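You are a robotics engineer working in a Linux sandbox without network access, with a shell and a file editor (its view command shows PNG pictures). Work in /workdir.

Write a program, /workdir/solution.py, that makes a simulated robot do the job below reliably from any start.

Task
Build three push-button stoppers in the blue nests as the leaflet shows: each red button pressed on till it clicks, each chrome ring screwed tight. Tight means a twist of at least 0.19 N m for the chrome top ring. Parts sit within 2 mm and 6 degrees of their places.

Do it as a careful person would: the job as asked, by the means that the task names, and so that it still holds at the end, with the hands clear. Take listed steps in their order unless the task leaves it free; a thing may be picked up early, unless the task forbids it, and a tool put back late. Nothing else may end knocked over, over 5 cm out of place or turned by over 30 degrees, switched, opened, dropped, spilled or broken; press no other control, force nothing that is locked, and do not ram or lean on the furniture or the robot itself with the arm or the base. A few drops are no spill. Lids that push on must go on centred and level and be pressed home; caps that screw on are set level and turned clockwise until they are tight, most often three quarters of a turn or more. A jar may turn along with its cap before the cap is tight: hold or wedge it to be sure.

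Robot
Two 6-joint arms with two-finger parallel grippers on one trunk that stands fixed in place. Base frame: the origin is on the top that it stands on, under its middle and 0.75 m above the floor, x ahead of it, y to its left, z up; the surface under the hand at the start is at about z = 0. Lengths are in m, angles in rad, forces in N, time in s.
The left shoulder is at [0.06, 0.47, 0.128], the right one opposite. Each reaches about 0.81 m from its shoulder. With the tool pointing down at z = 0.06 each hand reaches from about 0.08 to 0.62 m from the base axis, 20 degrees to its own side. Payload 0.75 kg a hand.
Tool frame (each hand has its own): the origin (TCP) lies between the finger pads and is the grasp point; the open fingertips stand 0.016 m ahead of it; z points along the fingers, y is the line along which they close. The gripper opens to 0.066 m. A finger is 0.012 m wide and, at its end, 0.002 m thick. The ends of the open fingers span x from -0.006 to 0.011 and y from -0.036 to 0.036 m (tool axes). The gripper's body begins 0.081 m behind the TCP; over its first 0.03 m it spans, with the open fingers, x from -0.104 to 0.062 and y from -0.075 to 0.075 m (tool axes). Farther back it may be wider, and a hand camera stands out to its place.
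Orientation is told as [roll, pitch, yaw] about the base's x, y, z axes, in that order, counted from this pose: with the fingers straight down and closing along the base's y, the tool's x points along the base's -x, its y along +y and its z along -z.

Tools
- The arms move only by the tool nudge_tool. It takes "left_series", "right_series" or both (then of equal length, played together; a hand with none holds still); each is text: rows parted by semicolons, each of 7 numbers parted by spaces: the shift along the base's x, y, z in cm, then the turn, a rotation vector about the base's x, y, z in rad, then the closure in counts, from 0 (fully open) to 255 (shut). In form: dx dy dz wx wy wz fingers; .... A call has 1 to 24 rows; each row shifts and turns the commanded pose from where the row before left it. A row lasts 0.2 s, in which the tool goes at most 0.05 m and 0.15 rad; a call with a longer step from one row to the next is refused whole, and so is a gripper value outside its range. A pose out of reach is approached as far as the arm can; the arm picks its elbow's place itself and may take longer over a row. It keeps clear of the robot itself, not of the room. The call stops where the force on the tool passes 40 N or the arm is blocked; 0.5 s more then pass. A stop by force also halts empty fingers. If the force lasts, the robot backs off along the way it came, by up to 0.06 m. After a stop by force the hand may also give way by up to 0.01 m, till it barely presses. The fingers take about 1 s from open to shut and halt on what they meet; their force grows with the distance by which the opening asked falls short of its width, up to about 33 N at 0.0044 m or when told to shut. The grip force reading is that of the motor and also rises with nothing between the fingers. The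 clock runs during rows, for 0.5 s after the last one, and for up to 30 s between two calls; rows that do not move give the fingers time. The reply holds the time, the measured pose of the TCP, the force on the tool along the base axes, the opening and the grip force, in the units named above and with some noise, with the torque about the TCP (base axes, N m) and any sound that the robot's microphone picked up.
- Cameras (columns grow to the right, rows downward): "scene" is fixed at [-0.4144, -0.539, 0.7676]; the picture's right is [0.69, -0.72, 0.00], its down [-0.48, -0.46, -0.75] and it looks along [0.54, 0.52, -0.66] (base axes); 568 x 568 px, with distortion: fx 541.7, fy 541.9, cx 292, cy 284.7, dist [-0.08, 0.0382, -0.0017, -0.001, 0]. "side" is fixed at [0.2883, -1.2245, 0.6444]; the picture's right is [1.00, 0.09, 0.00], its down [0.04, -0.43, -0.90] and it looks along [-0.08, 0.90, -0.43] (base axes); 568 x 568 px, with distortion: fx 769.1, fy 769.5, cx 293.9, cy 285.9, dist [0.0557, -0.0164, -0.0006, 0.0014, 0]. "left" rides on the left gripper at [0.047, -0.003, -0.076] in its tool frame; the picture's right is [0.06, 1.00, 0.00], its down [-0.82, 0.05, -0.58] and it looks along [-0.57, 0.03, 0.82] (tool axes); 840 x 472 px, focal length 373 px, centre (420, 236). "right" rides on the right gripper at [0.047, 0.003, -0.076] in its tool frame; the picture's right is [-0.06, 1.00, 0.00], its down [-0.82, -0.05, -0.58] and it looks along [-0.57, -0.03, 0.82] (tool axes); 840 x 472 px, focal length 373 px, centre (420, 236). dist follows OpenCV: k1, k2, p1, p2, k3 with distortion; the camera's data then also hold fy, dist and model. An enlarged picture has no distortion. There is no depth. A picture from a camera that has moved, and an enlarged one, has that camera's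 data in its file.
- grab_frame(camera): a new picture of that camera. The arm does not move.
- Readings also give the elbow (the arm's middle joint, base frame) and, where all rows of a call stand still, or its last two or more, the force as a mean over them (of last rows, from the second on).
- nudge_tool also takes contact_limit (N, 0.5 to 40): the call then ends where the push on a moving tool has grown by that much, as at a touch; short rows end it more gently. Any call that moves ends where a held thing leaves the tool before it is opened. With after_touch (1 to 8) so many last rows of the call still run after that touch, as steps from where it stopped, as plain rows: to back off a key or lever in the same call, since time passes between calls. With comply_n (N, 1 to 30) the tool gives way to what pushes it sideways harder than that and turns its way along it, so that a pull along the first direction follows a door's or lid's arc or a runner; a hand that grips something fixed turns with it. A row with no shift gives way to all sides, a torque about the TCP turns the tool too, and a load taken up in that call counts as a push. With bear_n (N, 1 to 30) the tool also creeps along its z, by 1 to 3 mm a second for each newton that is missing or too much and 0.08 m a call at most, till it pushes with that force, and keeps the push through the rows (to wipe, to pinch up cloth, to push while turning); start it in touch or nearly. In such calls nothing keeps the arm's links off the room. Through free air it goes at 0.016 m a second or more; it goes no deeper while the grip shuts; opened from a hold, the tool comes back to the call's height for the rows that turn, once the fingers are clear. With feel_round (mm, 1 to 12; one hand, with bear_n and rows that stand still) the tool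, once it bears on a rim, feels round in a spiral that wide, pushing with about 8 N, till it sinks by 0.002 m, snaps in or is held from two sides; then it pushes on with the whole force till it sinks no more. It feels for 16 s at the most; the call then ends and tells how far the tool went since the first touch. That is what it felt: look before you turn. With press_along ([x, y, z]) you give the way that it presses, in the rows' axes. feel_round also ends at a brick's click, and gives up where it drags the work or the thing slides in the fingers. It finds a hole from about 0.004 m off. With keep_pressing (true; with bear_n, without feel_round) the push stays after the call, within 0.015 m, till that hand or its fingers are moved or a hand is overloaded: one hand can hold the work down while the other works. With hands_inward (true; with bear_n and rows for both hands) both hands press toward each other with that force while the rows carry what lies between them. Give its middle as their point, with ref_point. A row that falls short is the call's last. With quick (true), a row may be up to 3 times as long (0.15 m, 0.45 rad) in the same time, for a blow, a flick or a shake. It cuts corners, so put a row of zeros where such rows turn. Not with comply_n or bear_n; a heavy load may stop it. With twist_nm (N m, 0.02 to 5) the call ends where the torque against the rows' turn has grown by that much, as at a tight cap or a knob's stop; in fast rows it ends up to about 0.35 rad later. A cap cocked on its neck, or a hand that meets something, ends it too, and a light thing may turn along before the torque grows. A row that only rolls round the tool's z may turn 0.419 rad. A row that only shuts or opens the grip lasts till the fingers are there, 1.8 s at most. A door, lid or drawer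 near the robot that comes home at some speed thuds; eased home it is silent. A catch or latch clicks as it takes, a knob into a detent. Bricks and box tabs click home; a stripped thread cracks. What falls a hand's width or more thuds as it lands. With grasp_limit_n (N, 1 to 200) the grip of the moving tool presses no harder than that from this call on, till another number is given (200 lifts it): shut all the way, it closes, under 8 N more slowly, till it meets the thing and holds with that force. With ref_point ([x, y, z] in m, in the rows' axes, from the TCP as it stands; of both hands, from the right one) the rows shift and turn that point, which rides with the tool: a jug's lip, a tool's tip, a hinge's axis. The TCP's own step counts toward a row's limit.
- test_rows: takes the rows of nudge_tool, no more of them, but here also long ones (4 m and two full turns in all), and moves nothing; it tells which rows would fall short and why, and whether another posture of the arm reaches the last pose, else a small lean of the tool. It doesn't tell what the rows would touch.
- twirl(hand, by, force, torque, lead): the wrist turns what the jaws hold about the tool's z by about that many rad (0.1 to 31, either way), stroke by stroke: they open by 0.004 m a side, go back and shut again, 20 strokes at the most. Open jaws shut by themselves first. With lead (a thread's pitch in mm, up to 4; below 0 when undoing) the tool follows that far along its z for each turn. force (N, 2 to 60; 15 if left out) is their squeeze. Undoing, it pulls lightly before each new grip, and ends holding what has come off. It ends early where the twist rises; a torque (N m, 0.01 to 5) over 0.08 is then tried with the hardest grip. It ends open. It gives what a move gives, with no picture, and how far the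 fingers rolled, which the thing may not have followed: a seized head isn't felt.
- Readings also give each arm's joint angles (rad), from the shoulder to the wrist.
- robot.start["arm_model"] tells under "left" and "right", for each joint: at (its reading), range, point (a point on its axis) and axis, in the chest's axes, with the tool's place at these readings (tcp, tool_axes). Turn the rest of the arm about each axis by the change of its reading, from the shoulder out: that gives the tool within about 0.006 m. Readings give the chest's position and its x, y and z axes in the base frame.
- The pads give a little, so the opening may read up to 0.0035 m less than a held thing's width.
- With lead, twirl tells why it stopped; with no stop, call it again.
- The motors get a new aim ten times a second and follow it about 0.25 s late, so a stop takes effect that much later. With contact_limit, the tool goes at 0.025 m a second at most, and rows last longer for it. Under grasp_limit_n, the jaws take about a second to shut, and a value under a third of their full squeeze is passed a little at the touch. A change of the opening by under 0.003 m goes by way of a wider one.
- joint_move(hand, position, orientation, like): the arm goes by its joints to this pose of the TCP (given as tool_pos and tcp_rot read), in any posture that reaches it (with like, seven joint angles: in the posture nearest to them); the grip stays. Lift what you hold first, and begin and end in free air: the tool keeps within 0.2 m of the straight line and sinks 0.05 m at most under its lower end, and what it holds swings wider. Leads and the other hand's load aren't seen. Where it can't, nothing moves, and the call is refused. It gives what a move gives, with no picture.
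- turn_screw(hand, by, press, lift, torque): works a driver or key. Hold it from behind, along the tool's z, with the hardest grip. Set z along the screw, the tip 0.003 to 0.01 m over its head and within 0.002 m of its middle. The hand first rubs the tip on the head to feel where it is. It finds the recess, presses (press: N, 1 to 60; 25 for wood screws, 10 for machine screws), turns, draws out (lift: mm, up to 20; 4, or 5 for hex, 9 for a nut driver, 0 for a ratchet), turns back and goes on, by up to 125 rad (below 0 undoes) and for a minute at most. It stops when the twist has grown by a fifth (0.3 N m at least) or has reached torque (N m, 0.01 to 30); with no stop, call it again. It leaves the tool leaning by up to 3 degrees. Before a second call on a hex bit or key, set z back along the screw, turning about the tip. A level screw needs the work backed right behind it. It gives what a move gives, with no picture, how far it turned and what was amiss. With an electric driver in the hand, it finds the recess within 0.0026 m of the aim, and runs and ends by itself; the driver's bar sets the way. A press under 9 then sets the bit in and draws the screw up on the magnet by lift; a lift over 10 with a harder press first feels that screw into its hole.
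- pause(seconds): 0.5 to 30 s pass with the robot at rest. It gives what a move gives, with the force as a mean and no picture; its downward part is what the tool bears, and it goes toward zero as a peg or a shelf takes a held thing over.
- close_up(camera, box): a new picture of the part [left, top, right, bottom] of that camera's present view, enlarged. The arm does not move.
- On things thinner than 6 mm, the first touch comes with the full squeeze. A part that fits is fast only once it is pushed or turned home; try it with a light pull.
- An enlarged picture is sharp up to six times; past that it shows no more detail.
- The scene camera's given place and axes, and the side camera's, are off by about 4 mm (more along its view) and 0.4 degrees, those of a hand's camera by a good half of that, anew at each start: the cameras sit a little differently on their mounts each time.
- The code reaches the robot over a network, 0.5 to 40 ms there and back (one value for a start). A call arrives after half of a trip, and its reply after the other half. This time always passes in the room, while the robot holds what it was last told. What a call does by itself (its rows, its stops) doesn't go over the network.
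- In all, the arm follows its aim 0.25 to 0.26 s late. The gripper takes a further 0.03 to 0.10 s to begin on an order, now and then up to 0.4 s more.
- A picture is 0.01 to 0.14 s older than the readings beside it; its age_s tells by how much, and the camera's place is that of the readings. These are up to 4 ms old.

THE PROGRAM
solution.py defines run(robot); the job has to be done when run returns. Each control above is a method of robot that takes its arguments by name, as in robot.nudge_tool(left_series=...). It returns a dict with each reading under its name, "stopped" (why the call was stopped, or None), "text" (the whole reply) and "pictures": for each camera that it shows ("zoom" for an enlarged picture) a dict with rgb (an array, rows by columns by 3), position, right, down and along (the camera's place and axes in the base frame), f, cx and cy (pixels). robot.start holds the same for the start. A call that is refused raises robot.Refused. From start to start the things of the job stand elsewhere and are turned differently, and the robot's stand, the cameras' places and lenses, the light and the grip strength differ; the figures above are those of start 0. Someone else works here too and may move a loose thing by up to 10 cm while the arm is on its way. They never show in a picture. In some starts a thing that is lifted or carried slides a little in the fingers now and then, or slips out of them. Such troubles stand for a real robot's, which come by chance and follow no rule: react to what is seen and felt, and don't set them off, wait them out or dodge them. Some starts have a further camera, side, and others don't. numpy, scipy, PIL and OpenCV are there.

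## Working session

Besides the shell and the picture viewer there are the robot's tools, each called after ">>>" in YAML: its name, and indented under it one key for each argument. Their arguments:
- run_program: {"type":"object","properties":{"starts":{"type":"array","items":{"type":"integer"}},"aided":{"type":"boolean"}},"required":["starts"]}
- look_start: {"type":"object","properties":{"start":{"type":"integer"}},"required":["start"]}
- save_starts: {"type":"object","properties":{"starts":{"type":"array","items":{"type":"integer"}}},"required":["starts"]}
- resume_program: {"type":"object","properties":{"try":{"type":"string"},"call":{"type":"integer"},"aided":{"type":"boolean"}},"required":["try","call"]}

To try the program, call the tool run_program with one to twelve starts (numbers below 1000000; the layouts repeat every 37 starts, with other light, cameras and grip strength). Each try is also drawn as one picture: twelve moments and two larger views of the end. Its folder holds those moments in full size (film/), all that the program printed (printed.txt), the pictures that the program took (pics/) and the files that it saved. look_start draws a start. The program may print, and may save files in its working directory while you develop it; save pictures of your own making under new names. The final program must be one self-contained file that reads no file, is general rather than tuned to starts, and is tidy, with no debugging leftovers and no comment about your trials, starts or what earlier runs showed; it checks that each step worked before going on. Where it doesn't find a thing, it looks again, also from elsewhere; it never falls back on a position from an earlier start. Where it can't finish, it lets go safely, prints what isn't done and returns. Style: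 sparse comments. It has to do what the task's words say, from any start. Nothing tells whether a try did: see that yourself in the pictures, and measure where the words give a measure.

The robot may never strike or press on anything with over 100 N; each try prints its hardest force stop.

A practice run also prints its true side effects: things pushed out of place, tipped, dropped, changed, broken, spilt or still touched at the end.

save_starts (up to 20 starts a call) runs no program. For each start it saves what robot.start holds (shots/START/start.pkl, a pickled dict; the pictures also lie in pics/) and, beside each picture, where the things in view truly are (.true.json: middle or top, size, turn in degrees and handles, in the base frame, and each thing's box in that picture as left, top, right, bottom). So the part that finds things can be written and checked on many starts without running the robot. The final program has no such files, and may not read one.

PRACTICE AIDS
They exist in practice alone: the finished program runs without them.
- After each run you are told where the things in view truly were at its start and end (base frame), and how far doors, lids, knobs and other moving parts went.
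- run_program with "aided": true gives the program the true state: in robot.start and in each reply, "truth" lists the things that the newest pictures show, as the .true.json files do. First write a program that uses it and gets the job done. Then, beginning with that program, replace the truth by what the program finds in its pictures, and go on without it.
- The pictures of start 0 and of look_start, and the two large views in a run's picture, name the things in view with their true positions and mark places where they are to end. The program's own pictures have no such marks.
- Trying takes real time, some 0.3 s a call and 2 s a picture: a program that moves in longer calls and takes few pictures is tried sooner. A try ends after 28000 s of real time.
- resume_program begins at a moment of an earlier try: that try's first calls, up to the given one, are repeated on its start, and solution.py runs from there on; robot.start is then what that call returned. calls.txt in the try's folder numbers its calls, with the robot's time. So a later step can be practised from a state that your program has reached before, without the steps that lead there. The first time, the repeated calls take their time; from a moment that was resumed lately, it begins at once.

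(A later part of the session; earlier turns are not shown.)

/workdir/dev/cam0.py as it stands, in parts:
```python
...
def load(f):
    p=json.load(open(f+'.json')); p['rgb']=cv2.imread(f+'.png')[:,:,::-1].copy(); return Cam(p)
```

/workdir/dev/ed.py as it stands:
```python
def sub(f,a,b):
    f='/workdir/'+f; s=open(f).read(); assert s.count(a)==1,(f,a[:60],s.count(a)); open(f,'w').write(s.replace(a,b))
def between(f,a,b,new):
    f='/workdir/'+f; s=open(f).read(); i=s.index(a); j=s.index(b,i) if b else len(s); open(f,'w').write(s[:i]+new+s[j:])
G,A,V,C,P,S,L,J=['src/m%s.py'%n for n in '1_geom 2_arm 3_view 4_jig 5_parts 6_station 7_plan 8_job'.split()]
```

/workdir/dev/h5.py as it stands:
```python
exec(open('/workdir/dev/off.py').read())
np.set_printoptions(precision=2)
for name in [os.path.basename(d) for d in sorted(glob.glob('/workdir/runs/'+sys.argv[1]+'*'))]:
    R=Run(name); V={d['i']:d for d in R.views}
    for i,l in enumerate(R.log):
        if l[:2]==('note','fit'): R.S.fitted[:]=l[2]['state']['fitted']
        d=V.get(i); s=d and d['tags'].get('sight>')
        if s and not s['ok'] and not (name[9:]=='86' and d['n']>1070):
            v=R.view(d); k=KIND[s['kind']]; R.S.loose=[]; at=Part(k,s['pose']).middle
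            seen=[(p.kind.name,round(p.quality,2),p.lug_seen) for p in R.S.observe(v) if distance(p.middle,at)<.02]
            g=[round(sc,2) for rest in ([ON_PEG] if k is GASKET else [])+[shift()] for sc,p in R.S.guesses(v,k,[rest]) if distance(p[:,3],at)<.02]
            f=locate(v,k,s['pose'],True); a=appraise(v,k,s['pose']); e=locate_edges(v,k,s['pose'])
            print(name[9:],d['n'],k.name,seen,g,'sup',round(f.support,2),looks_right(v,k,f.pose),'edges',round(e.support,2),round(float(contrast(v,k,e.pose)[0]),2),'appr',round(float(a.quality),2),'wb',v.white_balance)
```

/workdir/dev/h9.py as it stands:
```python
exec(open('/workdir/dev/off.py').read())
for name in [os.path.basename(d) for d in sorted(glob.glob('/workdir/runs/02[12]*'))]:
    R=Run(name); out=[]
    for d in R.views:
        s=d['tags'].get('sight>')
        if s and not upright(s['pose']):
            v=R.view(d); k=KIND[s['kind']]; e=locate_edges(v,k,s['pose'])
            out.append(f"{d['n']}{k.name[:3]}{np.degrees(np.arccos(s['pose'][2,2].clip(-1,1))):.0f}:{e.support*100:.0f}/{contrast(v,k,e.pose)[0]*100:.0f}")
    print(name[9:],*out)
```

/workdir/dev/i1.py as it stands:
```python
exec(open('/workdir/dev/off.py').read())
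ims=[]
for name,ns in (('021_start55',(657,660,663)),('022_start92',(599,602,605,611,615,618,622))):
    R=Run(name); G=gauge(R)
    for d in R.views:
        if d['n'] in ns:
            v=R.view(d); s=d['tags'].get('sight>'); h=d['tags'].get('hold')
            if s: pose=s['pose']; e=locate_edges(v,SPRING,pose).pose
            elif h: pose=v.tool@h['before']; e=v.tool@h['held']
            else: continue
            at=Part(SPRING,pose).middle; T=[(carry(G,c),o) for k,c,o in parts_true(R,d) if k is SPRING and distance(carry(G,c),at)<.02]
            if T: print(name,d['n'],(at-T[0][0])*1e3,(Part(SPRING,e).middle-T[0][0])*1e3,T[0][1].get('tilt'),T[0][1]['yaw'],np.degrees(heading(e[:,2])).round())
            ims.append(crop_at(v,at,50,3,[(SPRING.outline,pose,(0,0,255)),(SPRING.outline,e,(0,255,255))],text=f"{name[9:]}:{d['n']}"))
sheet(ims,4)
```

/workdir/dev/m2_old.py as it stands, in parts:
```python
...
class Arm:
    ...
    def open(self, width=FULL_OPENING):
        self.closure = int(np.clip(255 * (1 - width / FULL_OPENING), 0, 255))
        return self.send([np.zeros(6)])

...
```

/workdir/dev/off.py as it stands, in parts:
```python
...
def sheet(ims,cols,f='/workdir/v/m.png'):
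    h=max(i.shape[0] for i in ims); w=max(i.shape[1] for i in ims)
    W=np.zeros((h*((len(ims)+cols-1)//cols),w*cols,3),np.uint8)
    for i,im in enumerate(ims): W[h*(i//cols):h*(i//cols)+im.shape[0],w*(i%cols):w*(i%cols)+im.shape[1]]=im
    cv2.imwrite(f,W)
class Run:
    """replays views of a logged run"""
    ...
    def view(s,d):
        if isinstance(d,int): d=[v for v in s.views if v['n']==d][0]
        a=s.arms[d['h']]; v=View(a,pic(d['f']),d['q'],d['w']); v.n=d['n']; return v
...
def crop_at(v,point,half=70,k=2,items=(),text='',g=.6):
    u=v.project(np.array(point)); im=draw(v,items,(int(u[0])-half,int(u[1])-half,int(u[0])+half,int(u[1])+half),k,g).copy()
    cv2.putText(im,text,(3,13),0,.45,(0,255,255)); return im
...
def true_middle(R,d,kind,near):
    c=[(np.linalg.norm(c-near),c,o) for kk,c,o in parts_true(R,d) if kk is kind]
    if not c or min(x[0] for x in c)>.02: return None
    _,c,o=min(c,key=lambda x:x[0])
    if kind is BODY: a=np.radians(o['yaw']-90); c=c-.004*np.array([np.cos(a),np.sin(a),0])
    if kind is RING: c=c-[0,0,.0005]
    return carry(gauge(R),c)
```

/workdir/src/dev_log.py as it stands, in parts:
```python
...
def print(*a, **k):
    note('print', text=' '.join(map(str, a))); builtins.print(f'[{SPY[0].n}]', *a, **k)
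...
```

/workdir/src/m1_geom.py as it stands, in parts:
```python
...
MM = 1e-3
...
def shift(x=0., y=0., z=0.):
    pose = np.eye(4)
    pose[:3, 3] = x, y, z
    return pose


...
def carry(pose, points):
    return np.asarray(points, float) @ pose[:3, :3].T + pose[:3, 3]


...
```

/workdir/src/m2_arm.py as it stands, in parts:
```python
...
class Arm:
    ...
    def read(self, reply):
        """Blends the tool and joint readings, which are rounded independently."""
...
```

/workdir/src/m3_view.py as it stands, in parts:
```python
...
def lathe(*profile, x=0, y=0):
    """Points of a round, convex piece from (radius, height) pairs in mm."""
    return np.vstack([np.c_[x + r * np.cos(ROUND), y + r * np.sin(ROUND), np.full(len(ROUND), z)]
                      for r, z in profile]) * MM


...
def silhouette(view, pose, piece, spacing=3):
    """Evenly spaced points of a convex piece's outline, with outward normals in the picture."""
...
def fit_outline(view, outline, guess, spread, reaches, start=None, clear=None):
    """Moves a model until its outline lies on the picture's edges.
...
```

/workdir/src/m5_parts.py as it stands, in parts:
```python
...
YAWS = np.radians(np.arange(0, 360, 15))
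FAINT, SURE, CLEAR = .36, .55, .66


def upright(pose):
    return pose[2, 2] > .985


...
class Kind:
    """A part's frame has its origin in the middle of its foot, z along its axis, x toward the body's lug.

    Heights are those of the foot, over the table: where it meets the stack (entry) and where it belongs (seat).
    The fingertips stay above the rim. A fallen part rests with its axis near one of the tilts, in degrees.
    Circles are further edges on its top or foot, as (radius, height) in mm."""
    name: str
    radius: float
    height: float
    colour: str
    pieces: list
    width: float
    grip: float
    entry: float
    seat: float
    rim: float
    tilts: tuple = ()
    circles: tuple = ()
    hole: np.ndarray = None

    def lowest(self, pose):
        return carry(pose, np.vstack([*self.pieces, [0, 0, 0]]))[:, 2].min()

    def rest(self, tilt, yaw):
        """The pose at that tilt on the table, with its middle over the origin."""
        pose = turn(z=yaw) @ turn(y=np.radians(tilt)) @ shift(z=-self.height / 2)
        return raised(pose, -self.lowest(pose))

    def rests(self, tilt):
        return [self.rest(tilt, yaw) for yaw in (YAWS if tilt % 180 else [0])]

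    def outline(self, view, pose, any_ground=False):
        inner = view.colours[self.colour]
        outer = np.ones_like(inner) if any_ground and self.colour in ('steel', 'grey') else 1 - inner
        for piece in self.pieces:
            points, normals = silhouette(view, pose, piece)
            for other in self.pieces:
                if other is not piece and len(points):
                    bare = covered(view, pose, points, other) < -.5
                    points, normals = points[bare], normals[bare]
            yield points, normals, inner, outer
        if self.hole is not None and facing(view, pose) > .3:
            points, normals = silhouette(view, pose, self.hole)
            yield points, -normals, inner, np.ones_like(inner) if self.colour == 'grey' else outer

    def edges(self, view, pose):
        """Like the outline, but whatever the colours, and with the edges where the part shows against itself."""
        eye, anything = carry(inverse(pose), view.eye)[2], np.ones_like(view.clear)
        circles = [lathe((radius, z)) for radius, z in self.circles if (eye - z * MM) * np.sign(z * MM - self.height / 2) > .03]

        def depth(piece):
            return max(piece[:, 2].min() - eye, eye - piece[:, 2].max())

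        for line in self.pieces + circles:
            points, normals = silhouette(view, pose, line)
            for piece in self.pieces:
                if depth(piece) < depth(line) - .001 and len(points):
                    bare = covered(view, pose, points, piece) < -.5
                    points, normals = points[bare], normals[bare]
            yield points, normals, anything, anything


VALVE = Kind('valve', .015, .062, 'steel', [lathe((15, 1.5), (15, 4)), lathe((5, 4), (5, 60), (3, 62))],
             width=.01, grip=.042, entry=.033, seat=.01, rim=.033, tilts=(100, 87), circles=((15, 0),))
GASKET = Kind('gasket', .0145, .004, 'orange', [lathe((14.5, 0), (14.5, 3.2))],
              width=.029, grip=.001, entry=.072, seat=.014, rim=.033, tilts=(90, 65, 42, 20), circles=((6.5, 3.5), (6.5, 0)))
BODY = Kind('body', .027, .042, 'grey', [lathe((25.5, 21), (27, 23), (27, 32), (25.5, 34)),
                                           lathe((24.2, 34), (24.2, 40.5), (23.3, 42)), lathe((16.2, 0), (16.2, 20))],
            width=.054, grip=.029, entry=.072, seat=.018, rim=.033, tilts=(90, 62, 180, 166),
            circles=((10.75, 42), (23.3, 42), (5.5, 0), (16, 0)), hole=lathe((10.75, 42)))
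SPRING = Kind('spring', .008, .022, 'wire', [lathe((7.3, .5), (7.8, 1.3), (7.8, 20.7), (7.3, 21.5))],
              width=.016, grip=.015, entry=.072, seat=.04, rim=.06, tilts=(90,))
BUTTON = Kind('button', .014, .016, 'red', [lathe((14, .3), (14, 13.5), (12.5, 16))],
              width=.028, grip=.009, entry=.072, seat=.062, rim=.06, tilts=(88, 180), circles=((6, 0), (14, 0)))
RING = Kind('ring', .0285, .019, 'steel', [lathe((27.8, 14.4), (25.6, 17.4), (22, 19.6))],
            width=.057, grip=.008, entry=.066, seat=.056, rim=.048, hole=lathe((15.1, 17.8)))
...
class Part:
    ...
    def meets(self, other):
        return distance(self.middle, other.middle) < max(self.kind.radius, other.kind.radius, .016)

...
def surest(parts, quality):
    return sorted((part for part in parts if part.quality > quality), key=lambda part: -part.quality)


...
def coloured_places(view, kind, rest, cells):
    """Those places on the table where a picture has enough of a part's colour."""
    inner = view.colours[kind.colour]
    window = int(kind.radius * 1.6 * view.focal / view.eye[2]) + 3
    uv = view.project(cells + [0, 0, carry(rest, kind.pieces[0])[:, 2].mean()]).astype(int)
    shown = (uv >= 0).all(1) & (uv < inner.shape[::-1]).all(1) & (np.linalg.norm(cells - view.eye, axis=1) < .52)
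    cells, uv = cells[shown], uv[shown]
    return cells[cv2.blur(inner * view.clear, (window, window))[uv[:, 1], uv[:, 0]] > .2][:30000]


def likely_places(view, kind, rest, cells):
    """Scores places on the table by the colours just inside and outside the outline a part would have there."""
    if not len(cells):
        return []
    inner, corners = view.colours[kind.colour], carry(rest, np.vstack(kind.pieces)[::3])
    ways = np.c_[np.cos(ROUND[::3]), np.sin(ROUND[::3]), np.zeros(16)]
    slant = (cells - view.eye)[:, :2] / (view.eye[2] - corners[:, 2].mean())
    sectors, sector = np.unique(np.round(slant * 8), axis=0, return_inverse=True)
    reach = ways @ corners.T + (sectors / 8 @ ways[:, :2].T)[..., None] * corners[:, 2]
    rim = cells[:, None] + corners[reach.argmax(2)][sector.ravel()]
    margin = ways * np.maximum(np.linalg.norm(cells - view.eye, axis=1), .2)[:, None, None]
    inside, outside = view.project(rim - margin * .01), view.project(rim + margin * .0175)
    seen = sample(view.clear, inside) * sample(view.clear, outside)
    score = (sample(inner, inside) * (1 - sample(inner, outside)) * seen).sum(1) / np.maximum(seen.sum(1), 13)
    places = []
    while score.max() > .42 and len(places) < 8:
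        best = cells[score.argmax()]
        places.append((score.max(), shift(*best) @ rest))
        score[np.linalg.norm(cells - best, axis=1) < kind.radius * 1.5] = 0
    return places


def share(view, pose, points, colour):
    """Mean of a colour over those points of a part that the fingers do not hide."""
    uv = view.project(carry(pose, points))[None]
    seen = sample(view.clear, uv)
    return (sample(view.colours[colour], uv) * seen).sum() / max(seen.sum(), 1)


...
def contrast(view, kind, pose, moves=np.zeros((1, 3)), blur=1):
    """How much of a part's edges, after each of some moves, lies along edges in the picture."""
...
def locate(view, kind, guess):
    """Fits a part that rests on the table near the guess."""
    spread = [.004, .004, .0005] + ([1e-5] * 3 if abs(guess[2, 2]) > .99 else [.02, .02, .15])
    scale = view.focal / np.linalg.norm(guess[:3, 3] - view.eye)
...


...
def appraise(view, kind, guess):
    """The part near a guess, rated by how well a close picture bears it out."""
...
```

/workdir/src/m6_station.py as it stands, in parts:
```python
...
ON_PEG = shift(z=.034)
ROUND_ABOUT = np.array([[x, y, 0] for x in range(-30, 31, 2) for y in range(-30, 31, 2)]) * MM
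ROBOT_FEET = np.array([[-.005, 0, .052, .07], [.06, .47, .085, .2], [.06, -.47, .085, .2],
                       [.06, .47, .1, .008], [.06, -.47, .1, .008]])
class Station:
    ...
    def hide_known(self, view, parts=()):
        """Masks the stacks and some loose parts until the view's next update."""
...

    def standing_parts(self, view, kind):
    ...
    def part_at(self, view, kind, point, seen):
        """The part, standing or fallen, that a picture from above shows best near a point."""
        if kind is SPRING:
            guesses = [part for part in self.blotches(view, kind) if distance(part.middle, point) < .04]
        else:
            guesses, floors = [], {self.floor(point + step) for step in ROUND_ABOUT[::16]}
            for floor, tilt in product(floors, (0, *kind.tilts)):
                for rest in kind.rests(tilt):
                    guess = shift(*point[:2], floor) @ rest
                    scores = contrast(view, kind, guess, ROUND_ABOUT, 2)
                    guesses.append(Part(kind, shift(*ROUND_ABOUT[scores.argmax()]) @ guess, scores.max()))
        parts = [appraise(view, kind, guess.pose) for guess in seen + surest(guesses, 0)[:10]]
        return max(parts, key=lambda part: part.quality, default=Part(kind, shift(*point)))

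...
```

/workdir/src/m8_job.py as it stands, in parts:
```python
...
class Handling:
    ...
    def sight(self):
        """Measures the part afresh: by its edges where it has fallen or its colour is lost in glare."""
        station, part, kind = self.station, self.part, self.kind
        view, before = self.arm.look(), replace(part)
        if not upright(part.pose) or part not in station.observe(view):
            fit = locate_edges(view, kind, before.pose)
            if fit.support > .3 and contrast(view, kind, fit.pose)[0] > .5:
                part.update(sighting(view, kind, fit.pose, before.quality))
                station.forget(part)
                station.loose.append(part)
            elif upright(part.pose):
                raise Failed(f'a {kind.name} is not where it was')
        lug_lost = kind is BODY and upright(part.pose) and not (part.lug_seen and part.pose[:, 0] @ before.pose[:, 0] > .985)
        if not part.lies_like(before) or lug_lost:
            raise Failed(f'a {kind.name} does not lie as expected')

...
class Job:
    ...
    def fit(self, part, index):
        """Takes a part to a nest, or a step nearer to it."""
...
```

View /workdir/v/m.png

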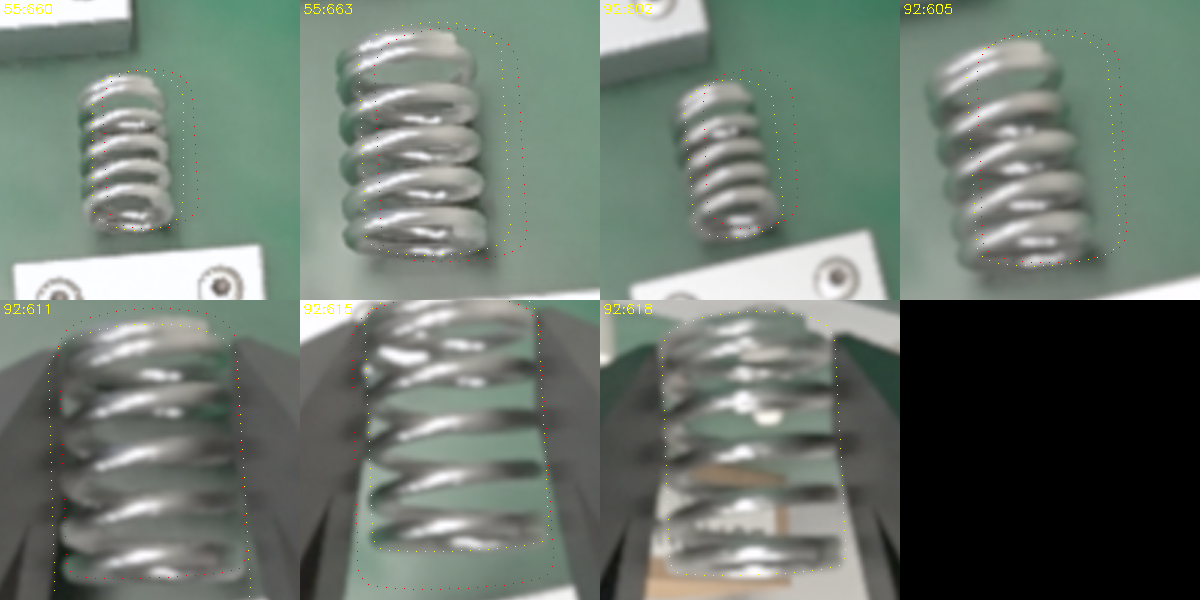

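```bash
cd /workdir && cat > /tmp/e8.py <<'E'
exec(open('/workdir/dev/ed.py').read())
between(P,'def locate(view, kind, guess):','def turned_to_lug','''def locate(view, kind, guess, doubt=.003):
    """Fits a part that rests on the table near the guess."""
    spread = [.004, .004, .0005] + ([1e-5] * 3 if abs(guess[2, 2]) > .99 else [.02, .02, .15])
    reach = round(doubt * view.focal / np.linalg.norm(guess[:3, 3] - view.eye)) + 1
    return fit_outline(view, kind.outline, guess, spread, (reach, reach // 2, 3, 2) if reach > 9 else (reach, 3, 2))


def locate_edges(view, kind, guess):
    """Fits a part by its edges, whatever it lies on or leans against; a spring's wire has no steady edge."""
    if kind is SPRING:
        return max((locate(view, kind, guess, doubt) for doubt in (.003, .007)), key=lambda fit: fit.edges)
    spread = [.003, .003, .001] + ([1e-5] * 3 if abs(guess[2, 2]) > .99 else [.08, .08, .15])
    return fit_outline(view, kind.edges, guess, spread, (5, 3, 2, 2))


''')
E
python3 /tmp/e8.py; python3 dev/i1.py | head -4; python3 dev/h9.py | grep spr
```

```text
021_start55 660 [ 1.4 -0.4 -0.2] [-3.3 -1.  -0.3] 90 -1.0 -89.0
021_start55 663 [ 1.4 -0.4 -0.2] [-0.5  0.6 -0.4] 90 -1.0 -92.0
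022_start92 602 [ 1.7 -0.3 -0.2] [-1.5 -1.3 -0.3] 90 -1.0 -98.0
022_start92 605 [ 1.7 -0.3 -0.2] [ 0.6 -0.4 -0.5] 90 -1.0 -99.0
55 221val102:97/98 224val100:97/96 660spr90:51/84 663spr90:28/42
92 602spr90:35/54 605spr90:25/22
```

View /workdir/v/m.png

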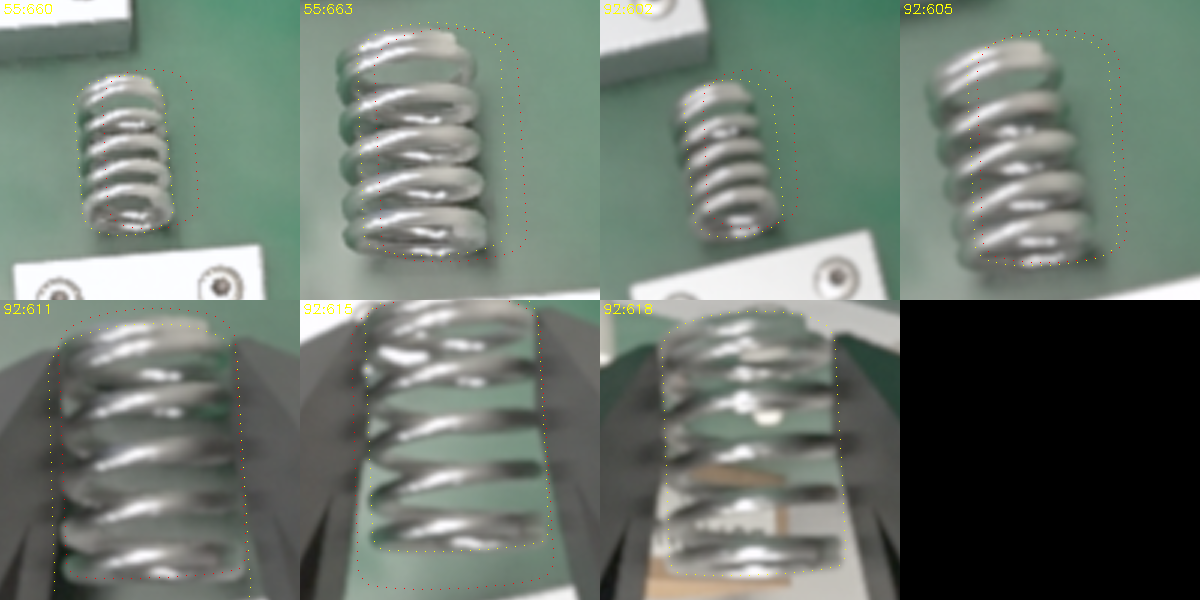

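```bash
cd /workdir && cat > /tmp/e9.py <<'E'
exec(open('/workdir/dev/ed.py').read())
between(P,'def locate(view, kind, guess, doubt=.003):','def turned_to_lug','''def locate(view, kind, guess):
    """Fits a part that rests on the table near the guess."""
    spread = [.004, .004, .0005] + ([1e-5] * 3 if abs(guess[2, 2]) > .99 else [.02, .02, .15])
    scale = view.focal / np.linalg.norm(guess[:3, 3] - view.eye)
    return fit_outline(view, kind.outline, guess, spread, (round(.003 * scale) + 1, 3, 2))


def slide(view, kind, guess, span):
    """The part where, within so many mm of the guess, its edges best match the picture's."""
    steps = np.linspace(-span, span, 31) * MM
    moves = np.array([[x, y, 0] for x in steps for y in steps])
    scores = contrast(view, kind, guess, moves, 2)
    return Part(kind, shift(*moves[scores.argmax()]) @ guess, scores.max())


def locate_edges(view, kind, guess):
    """Fits a part by its edges, whatever it lies on or leans against; a spring's wire has no steady edge."""
    if kind is SPRING:
        return locate(view, kind, guess)
    spread = [.003, .003, .001] + ([1e-5] * 3 if abs(guess[2, 2]) > .99 else [.08, .08, .15])
    return fit_outline(view, kind.edges, guess, spread, (5, 3, 2, 2))


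''')
between(S,"            guesses, floors = [], {","        parts = [appraise","""            floors = {self.floor(point + [x, y, 0]) for x, y in product((-.02, 0, .02), repeat=2)}
            guesses = [slide(view, kind, shift(*point[:2], floor) @ rest, 30)
                       for floor in floors for tilt in (0, *kind.tilts) for rest in kind.rests(tilt)]
""")
between(S,"ROUND_ABOUT = ","ROBOT_FEET = ","")
sub(J,"fit = locate_edges(view, kind, before.pose)","fit = locate_edges(view, kind, slide(view, kind, before.pose, 6).pose)")
E
python3 /tmp/e9.py; sed -i 's/e=locate_edges(v,SPRING,pose)/e=locate_edges(v,SPRING,slide(v,SPRING,pose,6).pose)/' dev/i1.py; sed -i "s/e=locate_edges(v,k,s\['pose'\])/e=locate_edges(v,k,slide(v,k,s['pose'],6).pose)/" dev/h9.py dev/h7.py dev/h5.py; sed -i "s/f=locate(v,k,s\['pose'\],True)/f=locate(v,k,s['pose'])/" dev/h7.py dev/h5.py; python3 dev/i1.py | head -4; python3 dev/h9.py | grep :; python3 dev/h7.py; python3 dev/h5.py 022 | cut -d' ' -f1-3,4- | sed 's/np.float[0-9]*//g; s/wb.*//' | awk '{print}' | grep -E "^(82 700|88 410|92 374|93 243|86 1069)"
```

```text
021_start55 660 [ 1.4 -0.4 -0.2] [-3.5 -0.9 -0.3] 90 -1.0 -89.0
021_start55 663 [ 1.4 -0.4 -0.2] [-1.2 -5.8 -0.4] 90 -1.0 -93.0
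022_start92 602 [ 1.7 -0.3 -0.2] [-1.9 -1.3 -0.4] 90 -1.0 -99.0
022_start92 605 [ 1.7 -0.3 -0.2] [-1.5 -6.3 -0.5] 90 -1.0 -97.0
40 389bod180:56/65 392bod180:56/63 422bod90:85/93 425bod91:81/91
43 97val100:95/91 100val100:93/93 431bod180:68/75 434bod180:65/74 465bod62:54/80 468bod62:46/77
46 198val97:94/95 201val98:95/95 230val99:87/87 233val99:88/87
55 221val102:97/98 224val100:97/96 660spr90:51/86 663spr90:33/73
82 279bod180:56/82 282bod180:57/74 310bod91:74/90 313bod90:69/91
84 203val101:85/96 206val98:91/95 235val101:96/77 247val98:86/64 258val100:98/98 261val100:98/94
85 411bod180:66/82 414bod180:65/80 449bod89:68/88 452bod90:58/78
86 342bod61:60/73 345bod61:60/78 373bod89:74/90 376bod89:84/90
88 88val97:96/96 91val98:94/96 118val97:92/87 121val99:91/93
90 608but180:83/100 611but180:79/97 639but87:95/100 643but85:91/100
92 602spr90:42/56 605spr90:21/58
018 {'valve': '0/72', 'gasket': '1/81', 'body': '5/94', 'spring': '2/72', 'button': '0/46', 'ring': '5/50'}
021 {'valve': '0/66', 'gasket': '0/61', 'body': '2/70', 'spring': '1/53', 'button': '0/32', 'ring': '3/37'}
022 {'valve': '2/78', 'gasket': '0/86', 'body': '10/105', 'spring': '5/80', 'button': '0/52', 'ring': '4/54'}
valve esup [79.8 81.5 84.3 94.5] con [73.4 76.1 82.5 89.9] diff [0.1 0.4 1.8]
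gasket esup [66.7 69.1 80.5 92.5] con [94.8 96.4 98.1 99.5] diff [0.  0.1 2.3]
body esup [58.4 60.3 62.5 74.9] con [69.9 73.7 77.7 84.9] diff [0.5 1.1 2.1]
spring esup [31.6 38.7 50.2 81. ] con [ 58.3  65.   77.1 100. ] diff [0.  0.1 5.4]
button esup [46.  49.3 72.6 97. ] con [ 66.4  99.3 100.  100. ] diff [0.  0.5 4.6]
ring esup [54.4 59.8 63.3 77.3] con [83.4 85.7 90.  96.4] diff [0.2 1.1 2.3]
82 700 ring [] [] sup 0.0 False edges 0.04 0.04 appr 0.0 
86 1069 ring [] [(0.66)] sup 0.25 False edges 0.67 0.93 appr 0.0 
88 410 body [] [] sup 0.0 False edges 0.08 0.05 appr 0.0 
92 374 body [] [] sup 0.0 False edges 0.05 0.09 appr 0.0 
93 243 gasket [] [] sup 0.0 True edges 0.44 0.43 appr 0.04 
```

View /workdir/v/m.png

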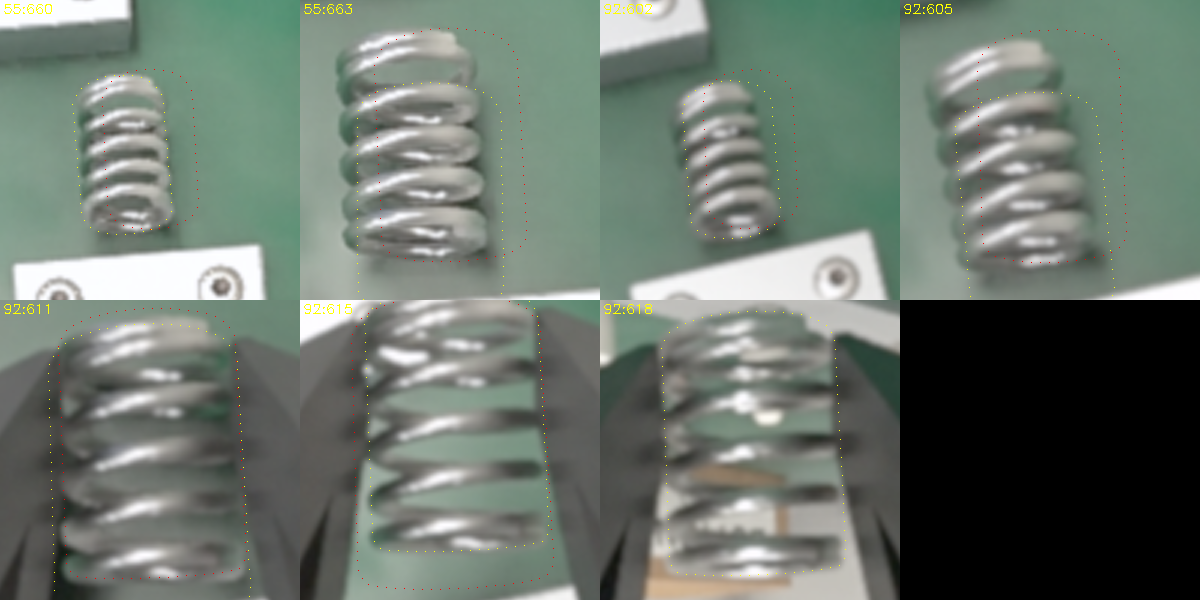

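```bash
cd /workdir && cat > /tmp/e10.py <<'E'
exec(open('/workdir/dev/ed.py').read())
sub(J,"fit = locate_edges(view, kind, slide(view, kind, before.pose, 6).pose)","fit = locate_edges(view, kind, before.pose)")
sub(P,'''def slide(view, kind, guess, span):
    """The part where, within so many mm of the guess, its edges best match the picture's."""
    steps = np.linspace(-span, span, 31) * MM
    moves = np.array([[x, y, 0] for x in steps for y in steps])
''','''def slide(view, kind, guess):
    """The part where, round about the guess, its edges best match the picture's."""
    moves = np.array([[x, y, 0] for x, y in product(range(-30, 31, 2), repeat=2)]) * MM
''')
sub(S,"@ rest, 30)","@ rest)")
E
python3 /tmp/e10.py; sed -i "s/slide(v,k,s\['pose'\],6).pose/s['pose']/" dev/h9.py dev/h7.py dev/h5.py; cat > dev/i2.py <<'E'
exec(open('/workdir/dev/off.py').read())
F=[o for o in pickle.load(open('/workdir/dev/fallen.pkl','rb')) if o['kind']=='ring']; U={}
for o in F: U.setdefault(o['key'],[]).append(o)
ims=[]
for u in U.values():
    print(u[0]['run'],u[0]['tilt'],u[0]['c']*1e3,len(u),sum(o['over'] for o in u))
    for o in sorted(u,key=lambda o:o['r'])[:2]:
        R=Run(o['run']); v=R.view(o['n']); ims.append(crop_at(v,o['c'],90,1.3,text=f"{o['run'][1:3]}_{o['run'][9:]}:{o['n']} t{o['tilt']}"))
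sheet(ims[:15],5)
E
python3 dev/i2.py
```

```text
019_start12 90 [ 384. -109.   29.] 15 5
019_start14 180 [360.3 -37.8  10. ] 9 4
020_start13 180 [ 270.8 -339.4   10. ] 1 0
020_start7 180 [ 241.7 -253.    10. ] 12 0
```

View /workdir/v/m.png

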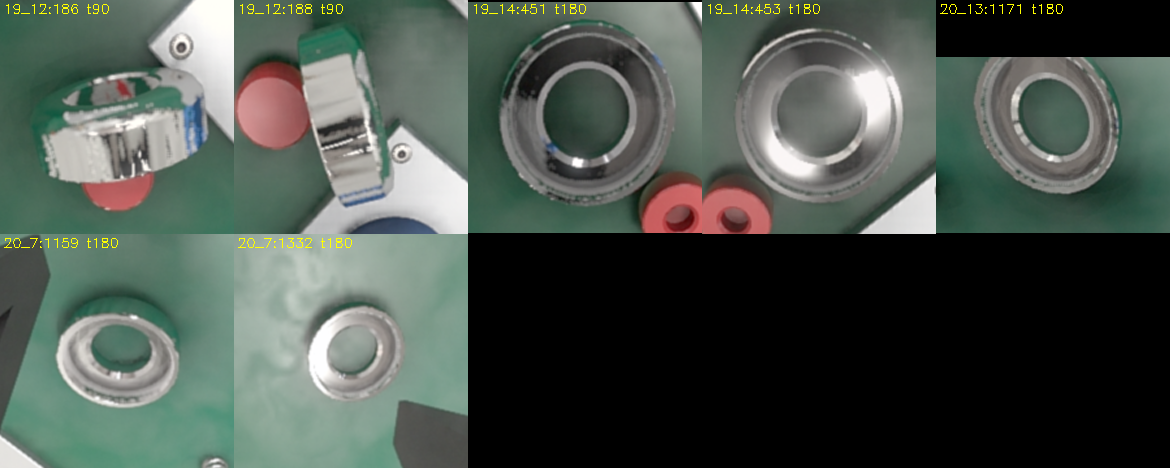

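```bash
cd /workdir && rm -rf keep/src_022b && cp -r src keep/src_022b && cat > /tmp/e11.py <<'E'
exec(open('/workdir/dev/ed.py').read())
sub(P,'''    Circles are further edges on its top or foot, as (radius, height) in mm."""''','''    Circles are further edges, as radius and height in mm and the end they are seen from. Where a chrome side
    mirrors the mat, only the crown shows the part's colour."""''')
sub(P,'''    hole: np.ndarray = None

''','''    hole: np.ndarray = None
    crown: np.ndarray = None

    @property
    def coloured(self):
        return self.pieces if self.crown is None else [self.crown]

''')
sub(P,'''        for piece in self.pieces:
            points, normals = silhouette(view, pose, piece)
            for other in self.pieces:''','''        for piece in self.coloured:
            points, normals = silhouette(view, pose, piece)
            for other in self.coloured:''')
sub(P,"for radius, z in self.circles if (eye - z * MM) * np.sign(z * MM - self.height / 2) > .03]","for radius, z, end in self.circles if (eye - z * MM) * end > .03]")
sub(P,"FAINT, SURE, CLEAR = .36, .55, .66\n","FAINT, SURE, CLEAR = .36, .55, .66\nTOP, FOOT = 1, -1\n")
sub(P,"circles=((15, 0),))","circles=((15, 0, FOOT),))")
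sub(P,"rim=.033, tilts=(90, 65, 42, 20), circles=((6.5, 3.5), (6.5, 0)))","rim=.033, tilts=(90, 65, 42, 20),\n              circles=((6.5, 3.5, TOP), (6.5, 0, FOOT)))")
sub(P,"circles=((10.75, 42), (23.3, 42), (5.5, 0), (16, 0))","circles=((10.75, 42, TOP), (23.3, 42, TOP), (5.5, 0, FOOT), (16, 0, FOOT))")
sub(P,"circles=((6, 0), (14, 0)))","circles=((6, 0, FOOT), (14, 0, FOOT)))")
between(P,"RING = Kind(","KINDS = ","""RING = Kind('ring', .0285, .019, 'steel', [lathe((28.3, 0), (28.3, 13.5), (25.6, 17.4), (22, 19.6))],
            width=.057, grip=.008, entry=.066, seat=.056, rim=.048, tilts=(90, 180),
            circles=((15.1, 17.8, TOP), (15.1, 17.8, FOOT), (25.3, 0, FOOT)), hole=lathe((15.1, 17.8)),
            crown=lathe((27.8, 14.4), (25.6, 17.4), (22, 19.6)))
""")
sub(P,"carry(rest, kind.pieces[0])","carry(rest, kind.coloured[0])")
sub(P,"carry(rest, np.vstack(kind.pieces)[::3])","carry(rest, np.vstack(kind.coloured if upright(rest) else kind.pieces)[::3])")
sub(P,"    if kind is RING:\n        return share(view, pose, lathe((20, 19)","    if kind is RING and upright(pose):\n        return share(view, pose, lathe((20, 19)")
E
python3 /tmp/e11.py; cat > dev/i3.py <<'E'
exec(open('/workdir/dev/off.py').read())
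tl=lambda p: np.degrees(np.arccos(p[2,2].clip(-1,1)))
F=[o for o in pickle.load(open('/workdir/dev/fallen.pkl','rb')) if o['kind']=='ring' and o['over']]
R=Run('022_start86')
F+=[dict(run=R.name,n=d['n'],c=d['tags']['part_at']['at'],tilt=180) for d in R.views if 'part_at' in d['tags'] and d['n']>1060 and d['tags']['part_at']['quality']>.6][:4]
last=None
for x in pickle.load(open('/workdir/dev/sights.pkl','rb')):
    if x['kind']=='ring' and x['run'][:3]=='022' and (last is None or x['n']!=last+3): F.append(dict(run=x['run'],n=x['n'],c=Part(RING,x['pose']).middle,tilt=0))
    last=x['n']
ims=[]
for o in F:
    R=Run(o['run']); v=R.view(o['n']); S=R.S; S.hide_known(v)
    best={}
    for t in (0,90,180):
        g=surest([slide(v,RING,shift(*o['c'][:2])@r) for r in RING.rests(t)],0)[:4]
        best[t]=max((appraise(v,RING,p.pose) for p in g),key=lambda p:p.quality)
    p=max(best.values(),key=lambda p:p.quality)
    seen=[round(float(q.quality),2) for q in S.standing_parts(v,RING) if q.meets(p)]
    print(o['run'][1:3],o['run'][9:],o['n'],o['tilt'],{t:round(float(b.quality),2) for t,b in best.items()},round(tl(p.pose)),((p.middle-o['c'])*1e3),seen,'' if abs(tl(p.pose)-o['tilt'])<12 else 'WRONG')
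    if len(ims)<18: ims.append(crop_at(v,o['c'],85,1.3,[(RING.edges,p.pose,(0,0,255))]))
sheet(ims,6)
E
python3 dev/i3.py
```

```text
Traceback (most recent call last):
  File "/workdir/dev/i3.py", line 1, in <module>
    exec(open('/workdir/dev/off.py').read())
    ~~~~^^^^^^^^^^^^^^^^^^^^^^^^^^^^^^^^^^^^
  File "<string>", line 5, in <module>
  File "/workdir/src/m5_parts.py", line 105, in <module>
    KINDS = VALVE, GASKET, BODY, SPRING, BUTTON, RING
                                         ^^^^^^
NameError: name 'BUTTON' is not defined
```

View /workdir/v/m.png

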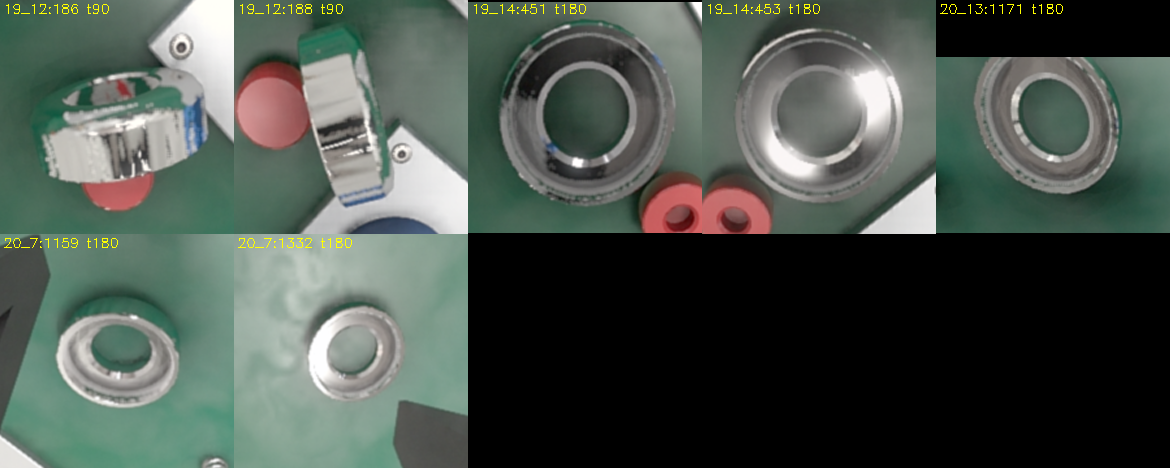

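```bash
cd /workdir; ls; ls src keep dev; diff keep/src_022b/m5_parts.py src/m5_parts.py; cat dev/build.sh
```

```text
dev
keep
pics
runs
shots
solution.py
src
start0
v
dev:
a1.py
a2.py
a3.py
a4.py
b1.py
base0.py
build.sh
c1.py
c2.py
cam0.py
cands.pkl
d1.py
d2.py
d3.py
d4.py
d5.py
dim.py
e1.py
ed.py
err1.py
err2.py
f1.py
f2.py
f3.py
f4.py
f5.py
f6.py
f7.py
f8.py
f9.py
fallen.pkl
fing.py
g1.py
g10.py
g11.py
g12.py
g13.py
g14.py
g15.py
g2.py
g3.py
g4.py
g5.py
g6.py
g7.py
g8.py
g9.py
geo1.py
h1.py
h2.py
h3.py
h4.py
h5.py
h6.py
h7.py
h8.py
h9.py
holds.pkl
i1.py
i2.py
i3.py
ih.py
j1.py
jig0.py
jigfit.pkl
k0.py
kin.py
leads.pkl
lg.py
m1.py
m2.py
m2_old.py
m3.py
m4.py
m5.py
m6.py
m7.py
m8.py
mont.py
n1.py
n2.py
n3.py
n4.py
n5.py
n6.py
n7.py
n8.py
n9.py
notes_.py
obs.py
off.py
p1.py
p2.py
p3.py
p4.py
p5.py
pl.py
pl2.py
pl3.py
rc.py
rs.py
s1.py
sights.pkl
st.py
tq.py
tq2.py
tq3.py
up.py

keep:
src_019
src_020
src_021b
src_022
src_022b
v018.py

src:
dev_drop.py
dev_fault.py
dev_log.py
dev_state.py
m1_geom.py
m2_arm.py
m3_view.py
m4_jig.py
m5_parts.py
m6_station.py
m7_plan.py
m8_job.py
t_asm.py
t_data.py
t_drop.py
t_pos.py
t_step.py
t_tight.py
6a7
> TOP, FOOT = 1, -1
28c29,30
<     Circles are further edges on its top or foot, as (radius, height) in mm."""
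---
>     Circles are further edges, as radius and height in mm and the end they are seen from. Where a chrome side
>     mirrors the mat, only the crown shows the part's colour."""
41a44,48
>     crown: np.ndarray = None
> 
>     @property
>     def coloured(self):
>         return self.pieces if self.crown is None else [self.crown]
57c64
<         for piece in self.pieces:
---
>         for piece in self.coloured:
59c66
<             for other in self.pieces:
---
>             for other in self.coloured:
71c78
<         circles = [lathe((radius, z)) for radius, z in self.circles if (eye - z * MM) * np.sign(z * MM - self.height / 2) > .03]
---
>         circles = [lathe((radius, z)) for radius, z, end in self.circles if (eye - z * MM) * end > .03]
86c93
<              width=.01, grip=.042, entry=.033, seat=.01, rim=.033, tilts=(100, 87), circles=((15, 0),))
---
>              width=.01, grip=.042, entry=.033, seat=.01, rim=.033, tilts=(100, 87), circles=((15, 0, FOOT),))
88c95,96
<               width=.029, grip=.001, entry=.072, seat=.014, rim=.033, tilts=(90, 65, 42, 20), circles=((6.5, 3.5), (6.5, 0)))
---
>               width=.029, grip=.001, entry=.072, seat=.014, rim=.033, tilts=(90, 65, 42, 20),
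>               circles=((6.5, 3.5, TOP), (6.5, 0, FOOT)))
92,98c100,104
<             circles=((10.75, 42), (23.3, 42), (5.5, 0), (16, 0)), hole=lathe((10.75, 42)))
< SPRING = Kind('spring', .008, .022, 'wire', [lathe((7.3, .5), (7.8, 1.3), (7.8, 20.7), (7.3, 21.5))],
<               width=.016, grip=.015, entry=.072, seat=.04, rim=.06, tilts=(90,))
< BUTTON = Kind('button', .014, .016, 'red', [lathe((14, .3), (14, 13.5), (12.5, 16))],
<               width=.028, grip=.009, entry=.072, seat=.062, rim=.06, tilts=(88, 180), circles=((6, 0), (14, 0)))
< RING = Kind('ring', .0285, .019, 'steel', [lathe((27.8, 14.4), (25.6, 17.4), (22, 19.6))],
<             width=.057, grip=.008, entry=.066, seat=.056, rim=.048, hole=lathe((15.1, 17.8)))
---
>             circles=((10.75, 42, TOP), (23.3, 42, TOP), (5.5, 0, FOOT), (16, 0, FOOT)), hole=lathe((10.75, 42)))
> SPRING = Kind('ring', .0285, .019, 'steel', [lathe((28.3, 0), (28.3, 13.5), (25.6, 17.4), (22, 19.6))],
>             width=.057, grip=.008, entry=.066, seat=.056, rim=.048, tilts=(90, 180),
>             circles=((15.1, 17.8, TOP), (15.1, 17.8, FOOT), (25.3, 0, FOOT)), hole=lathe((15.1, 17.8)),
>             crown=lathe((27.8, 14.4), (25.6, 17.4), (22, 19.6)))
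149c155
<     uv = view.project(cells + [0, 0, carry(rest, kind.pieces[0])[:, 2].mean()]).astype(int)
---
>     uv = view.project(cells + [0, 0, carry(rest, kind.coloured[0])[:, 2].mean()]).astype(int)
159c165
<     inner, corners = view.colours[kind.colour], carry(rest, np.vstack(kind.pieces)[::3])
---
>     inner, corners = view.colours[kind.colour], carry(rest, np.vstack(kind.coloured if upright(rest) else kind.pieces)[::3])
231c237
<     if kind is RING:
---
>     if kind is RING and upright(pose):
#!/bin/bash
# build.sh [extra files...] -> solution.py
cd /workdir; cat src/m[0-9]*.py "$@" > solution.py || exit 1; python3 -c "import ast;ast.parse(open('solution.py').read())"; wc -l solution.py
```

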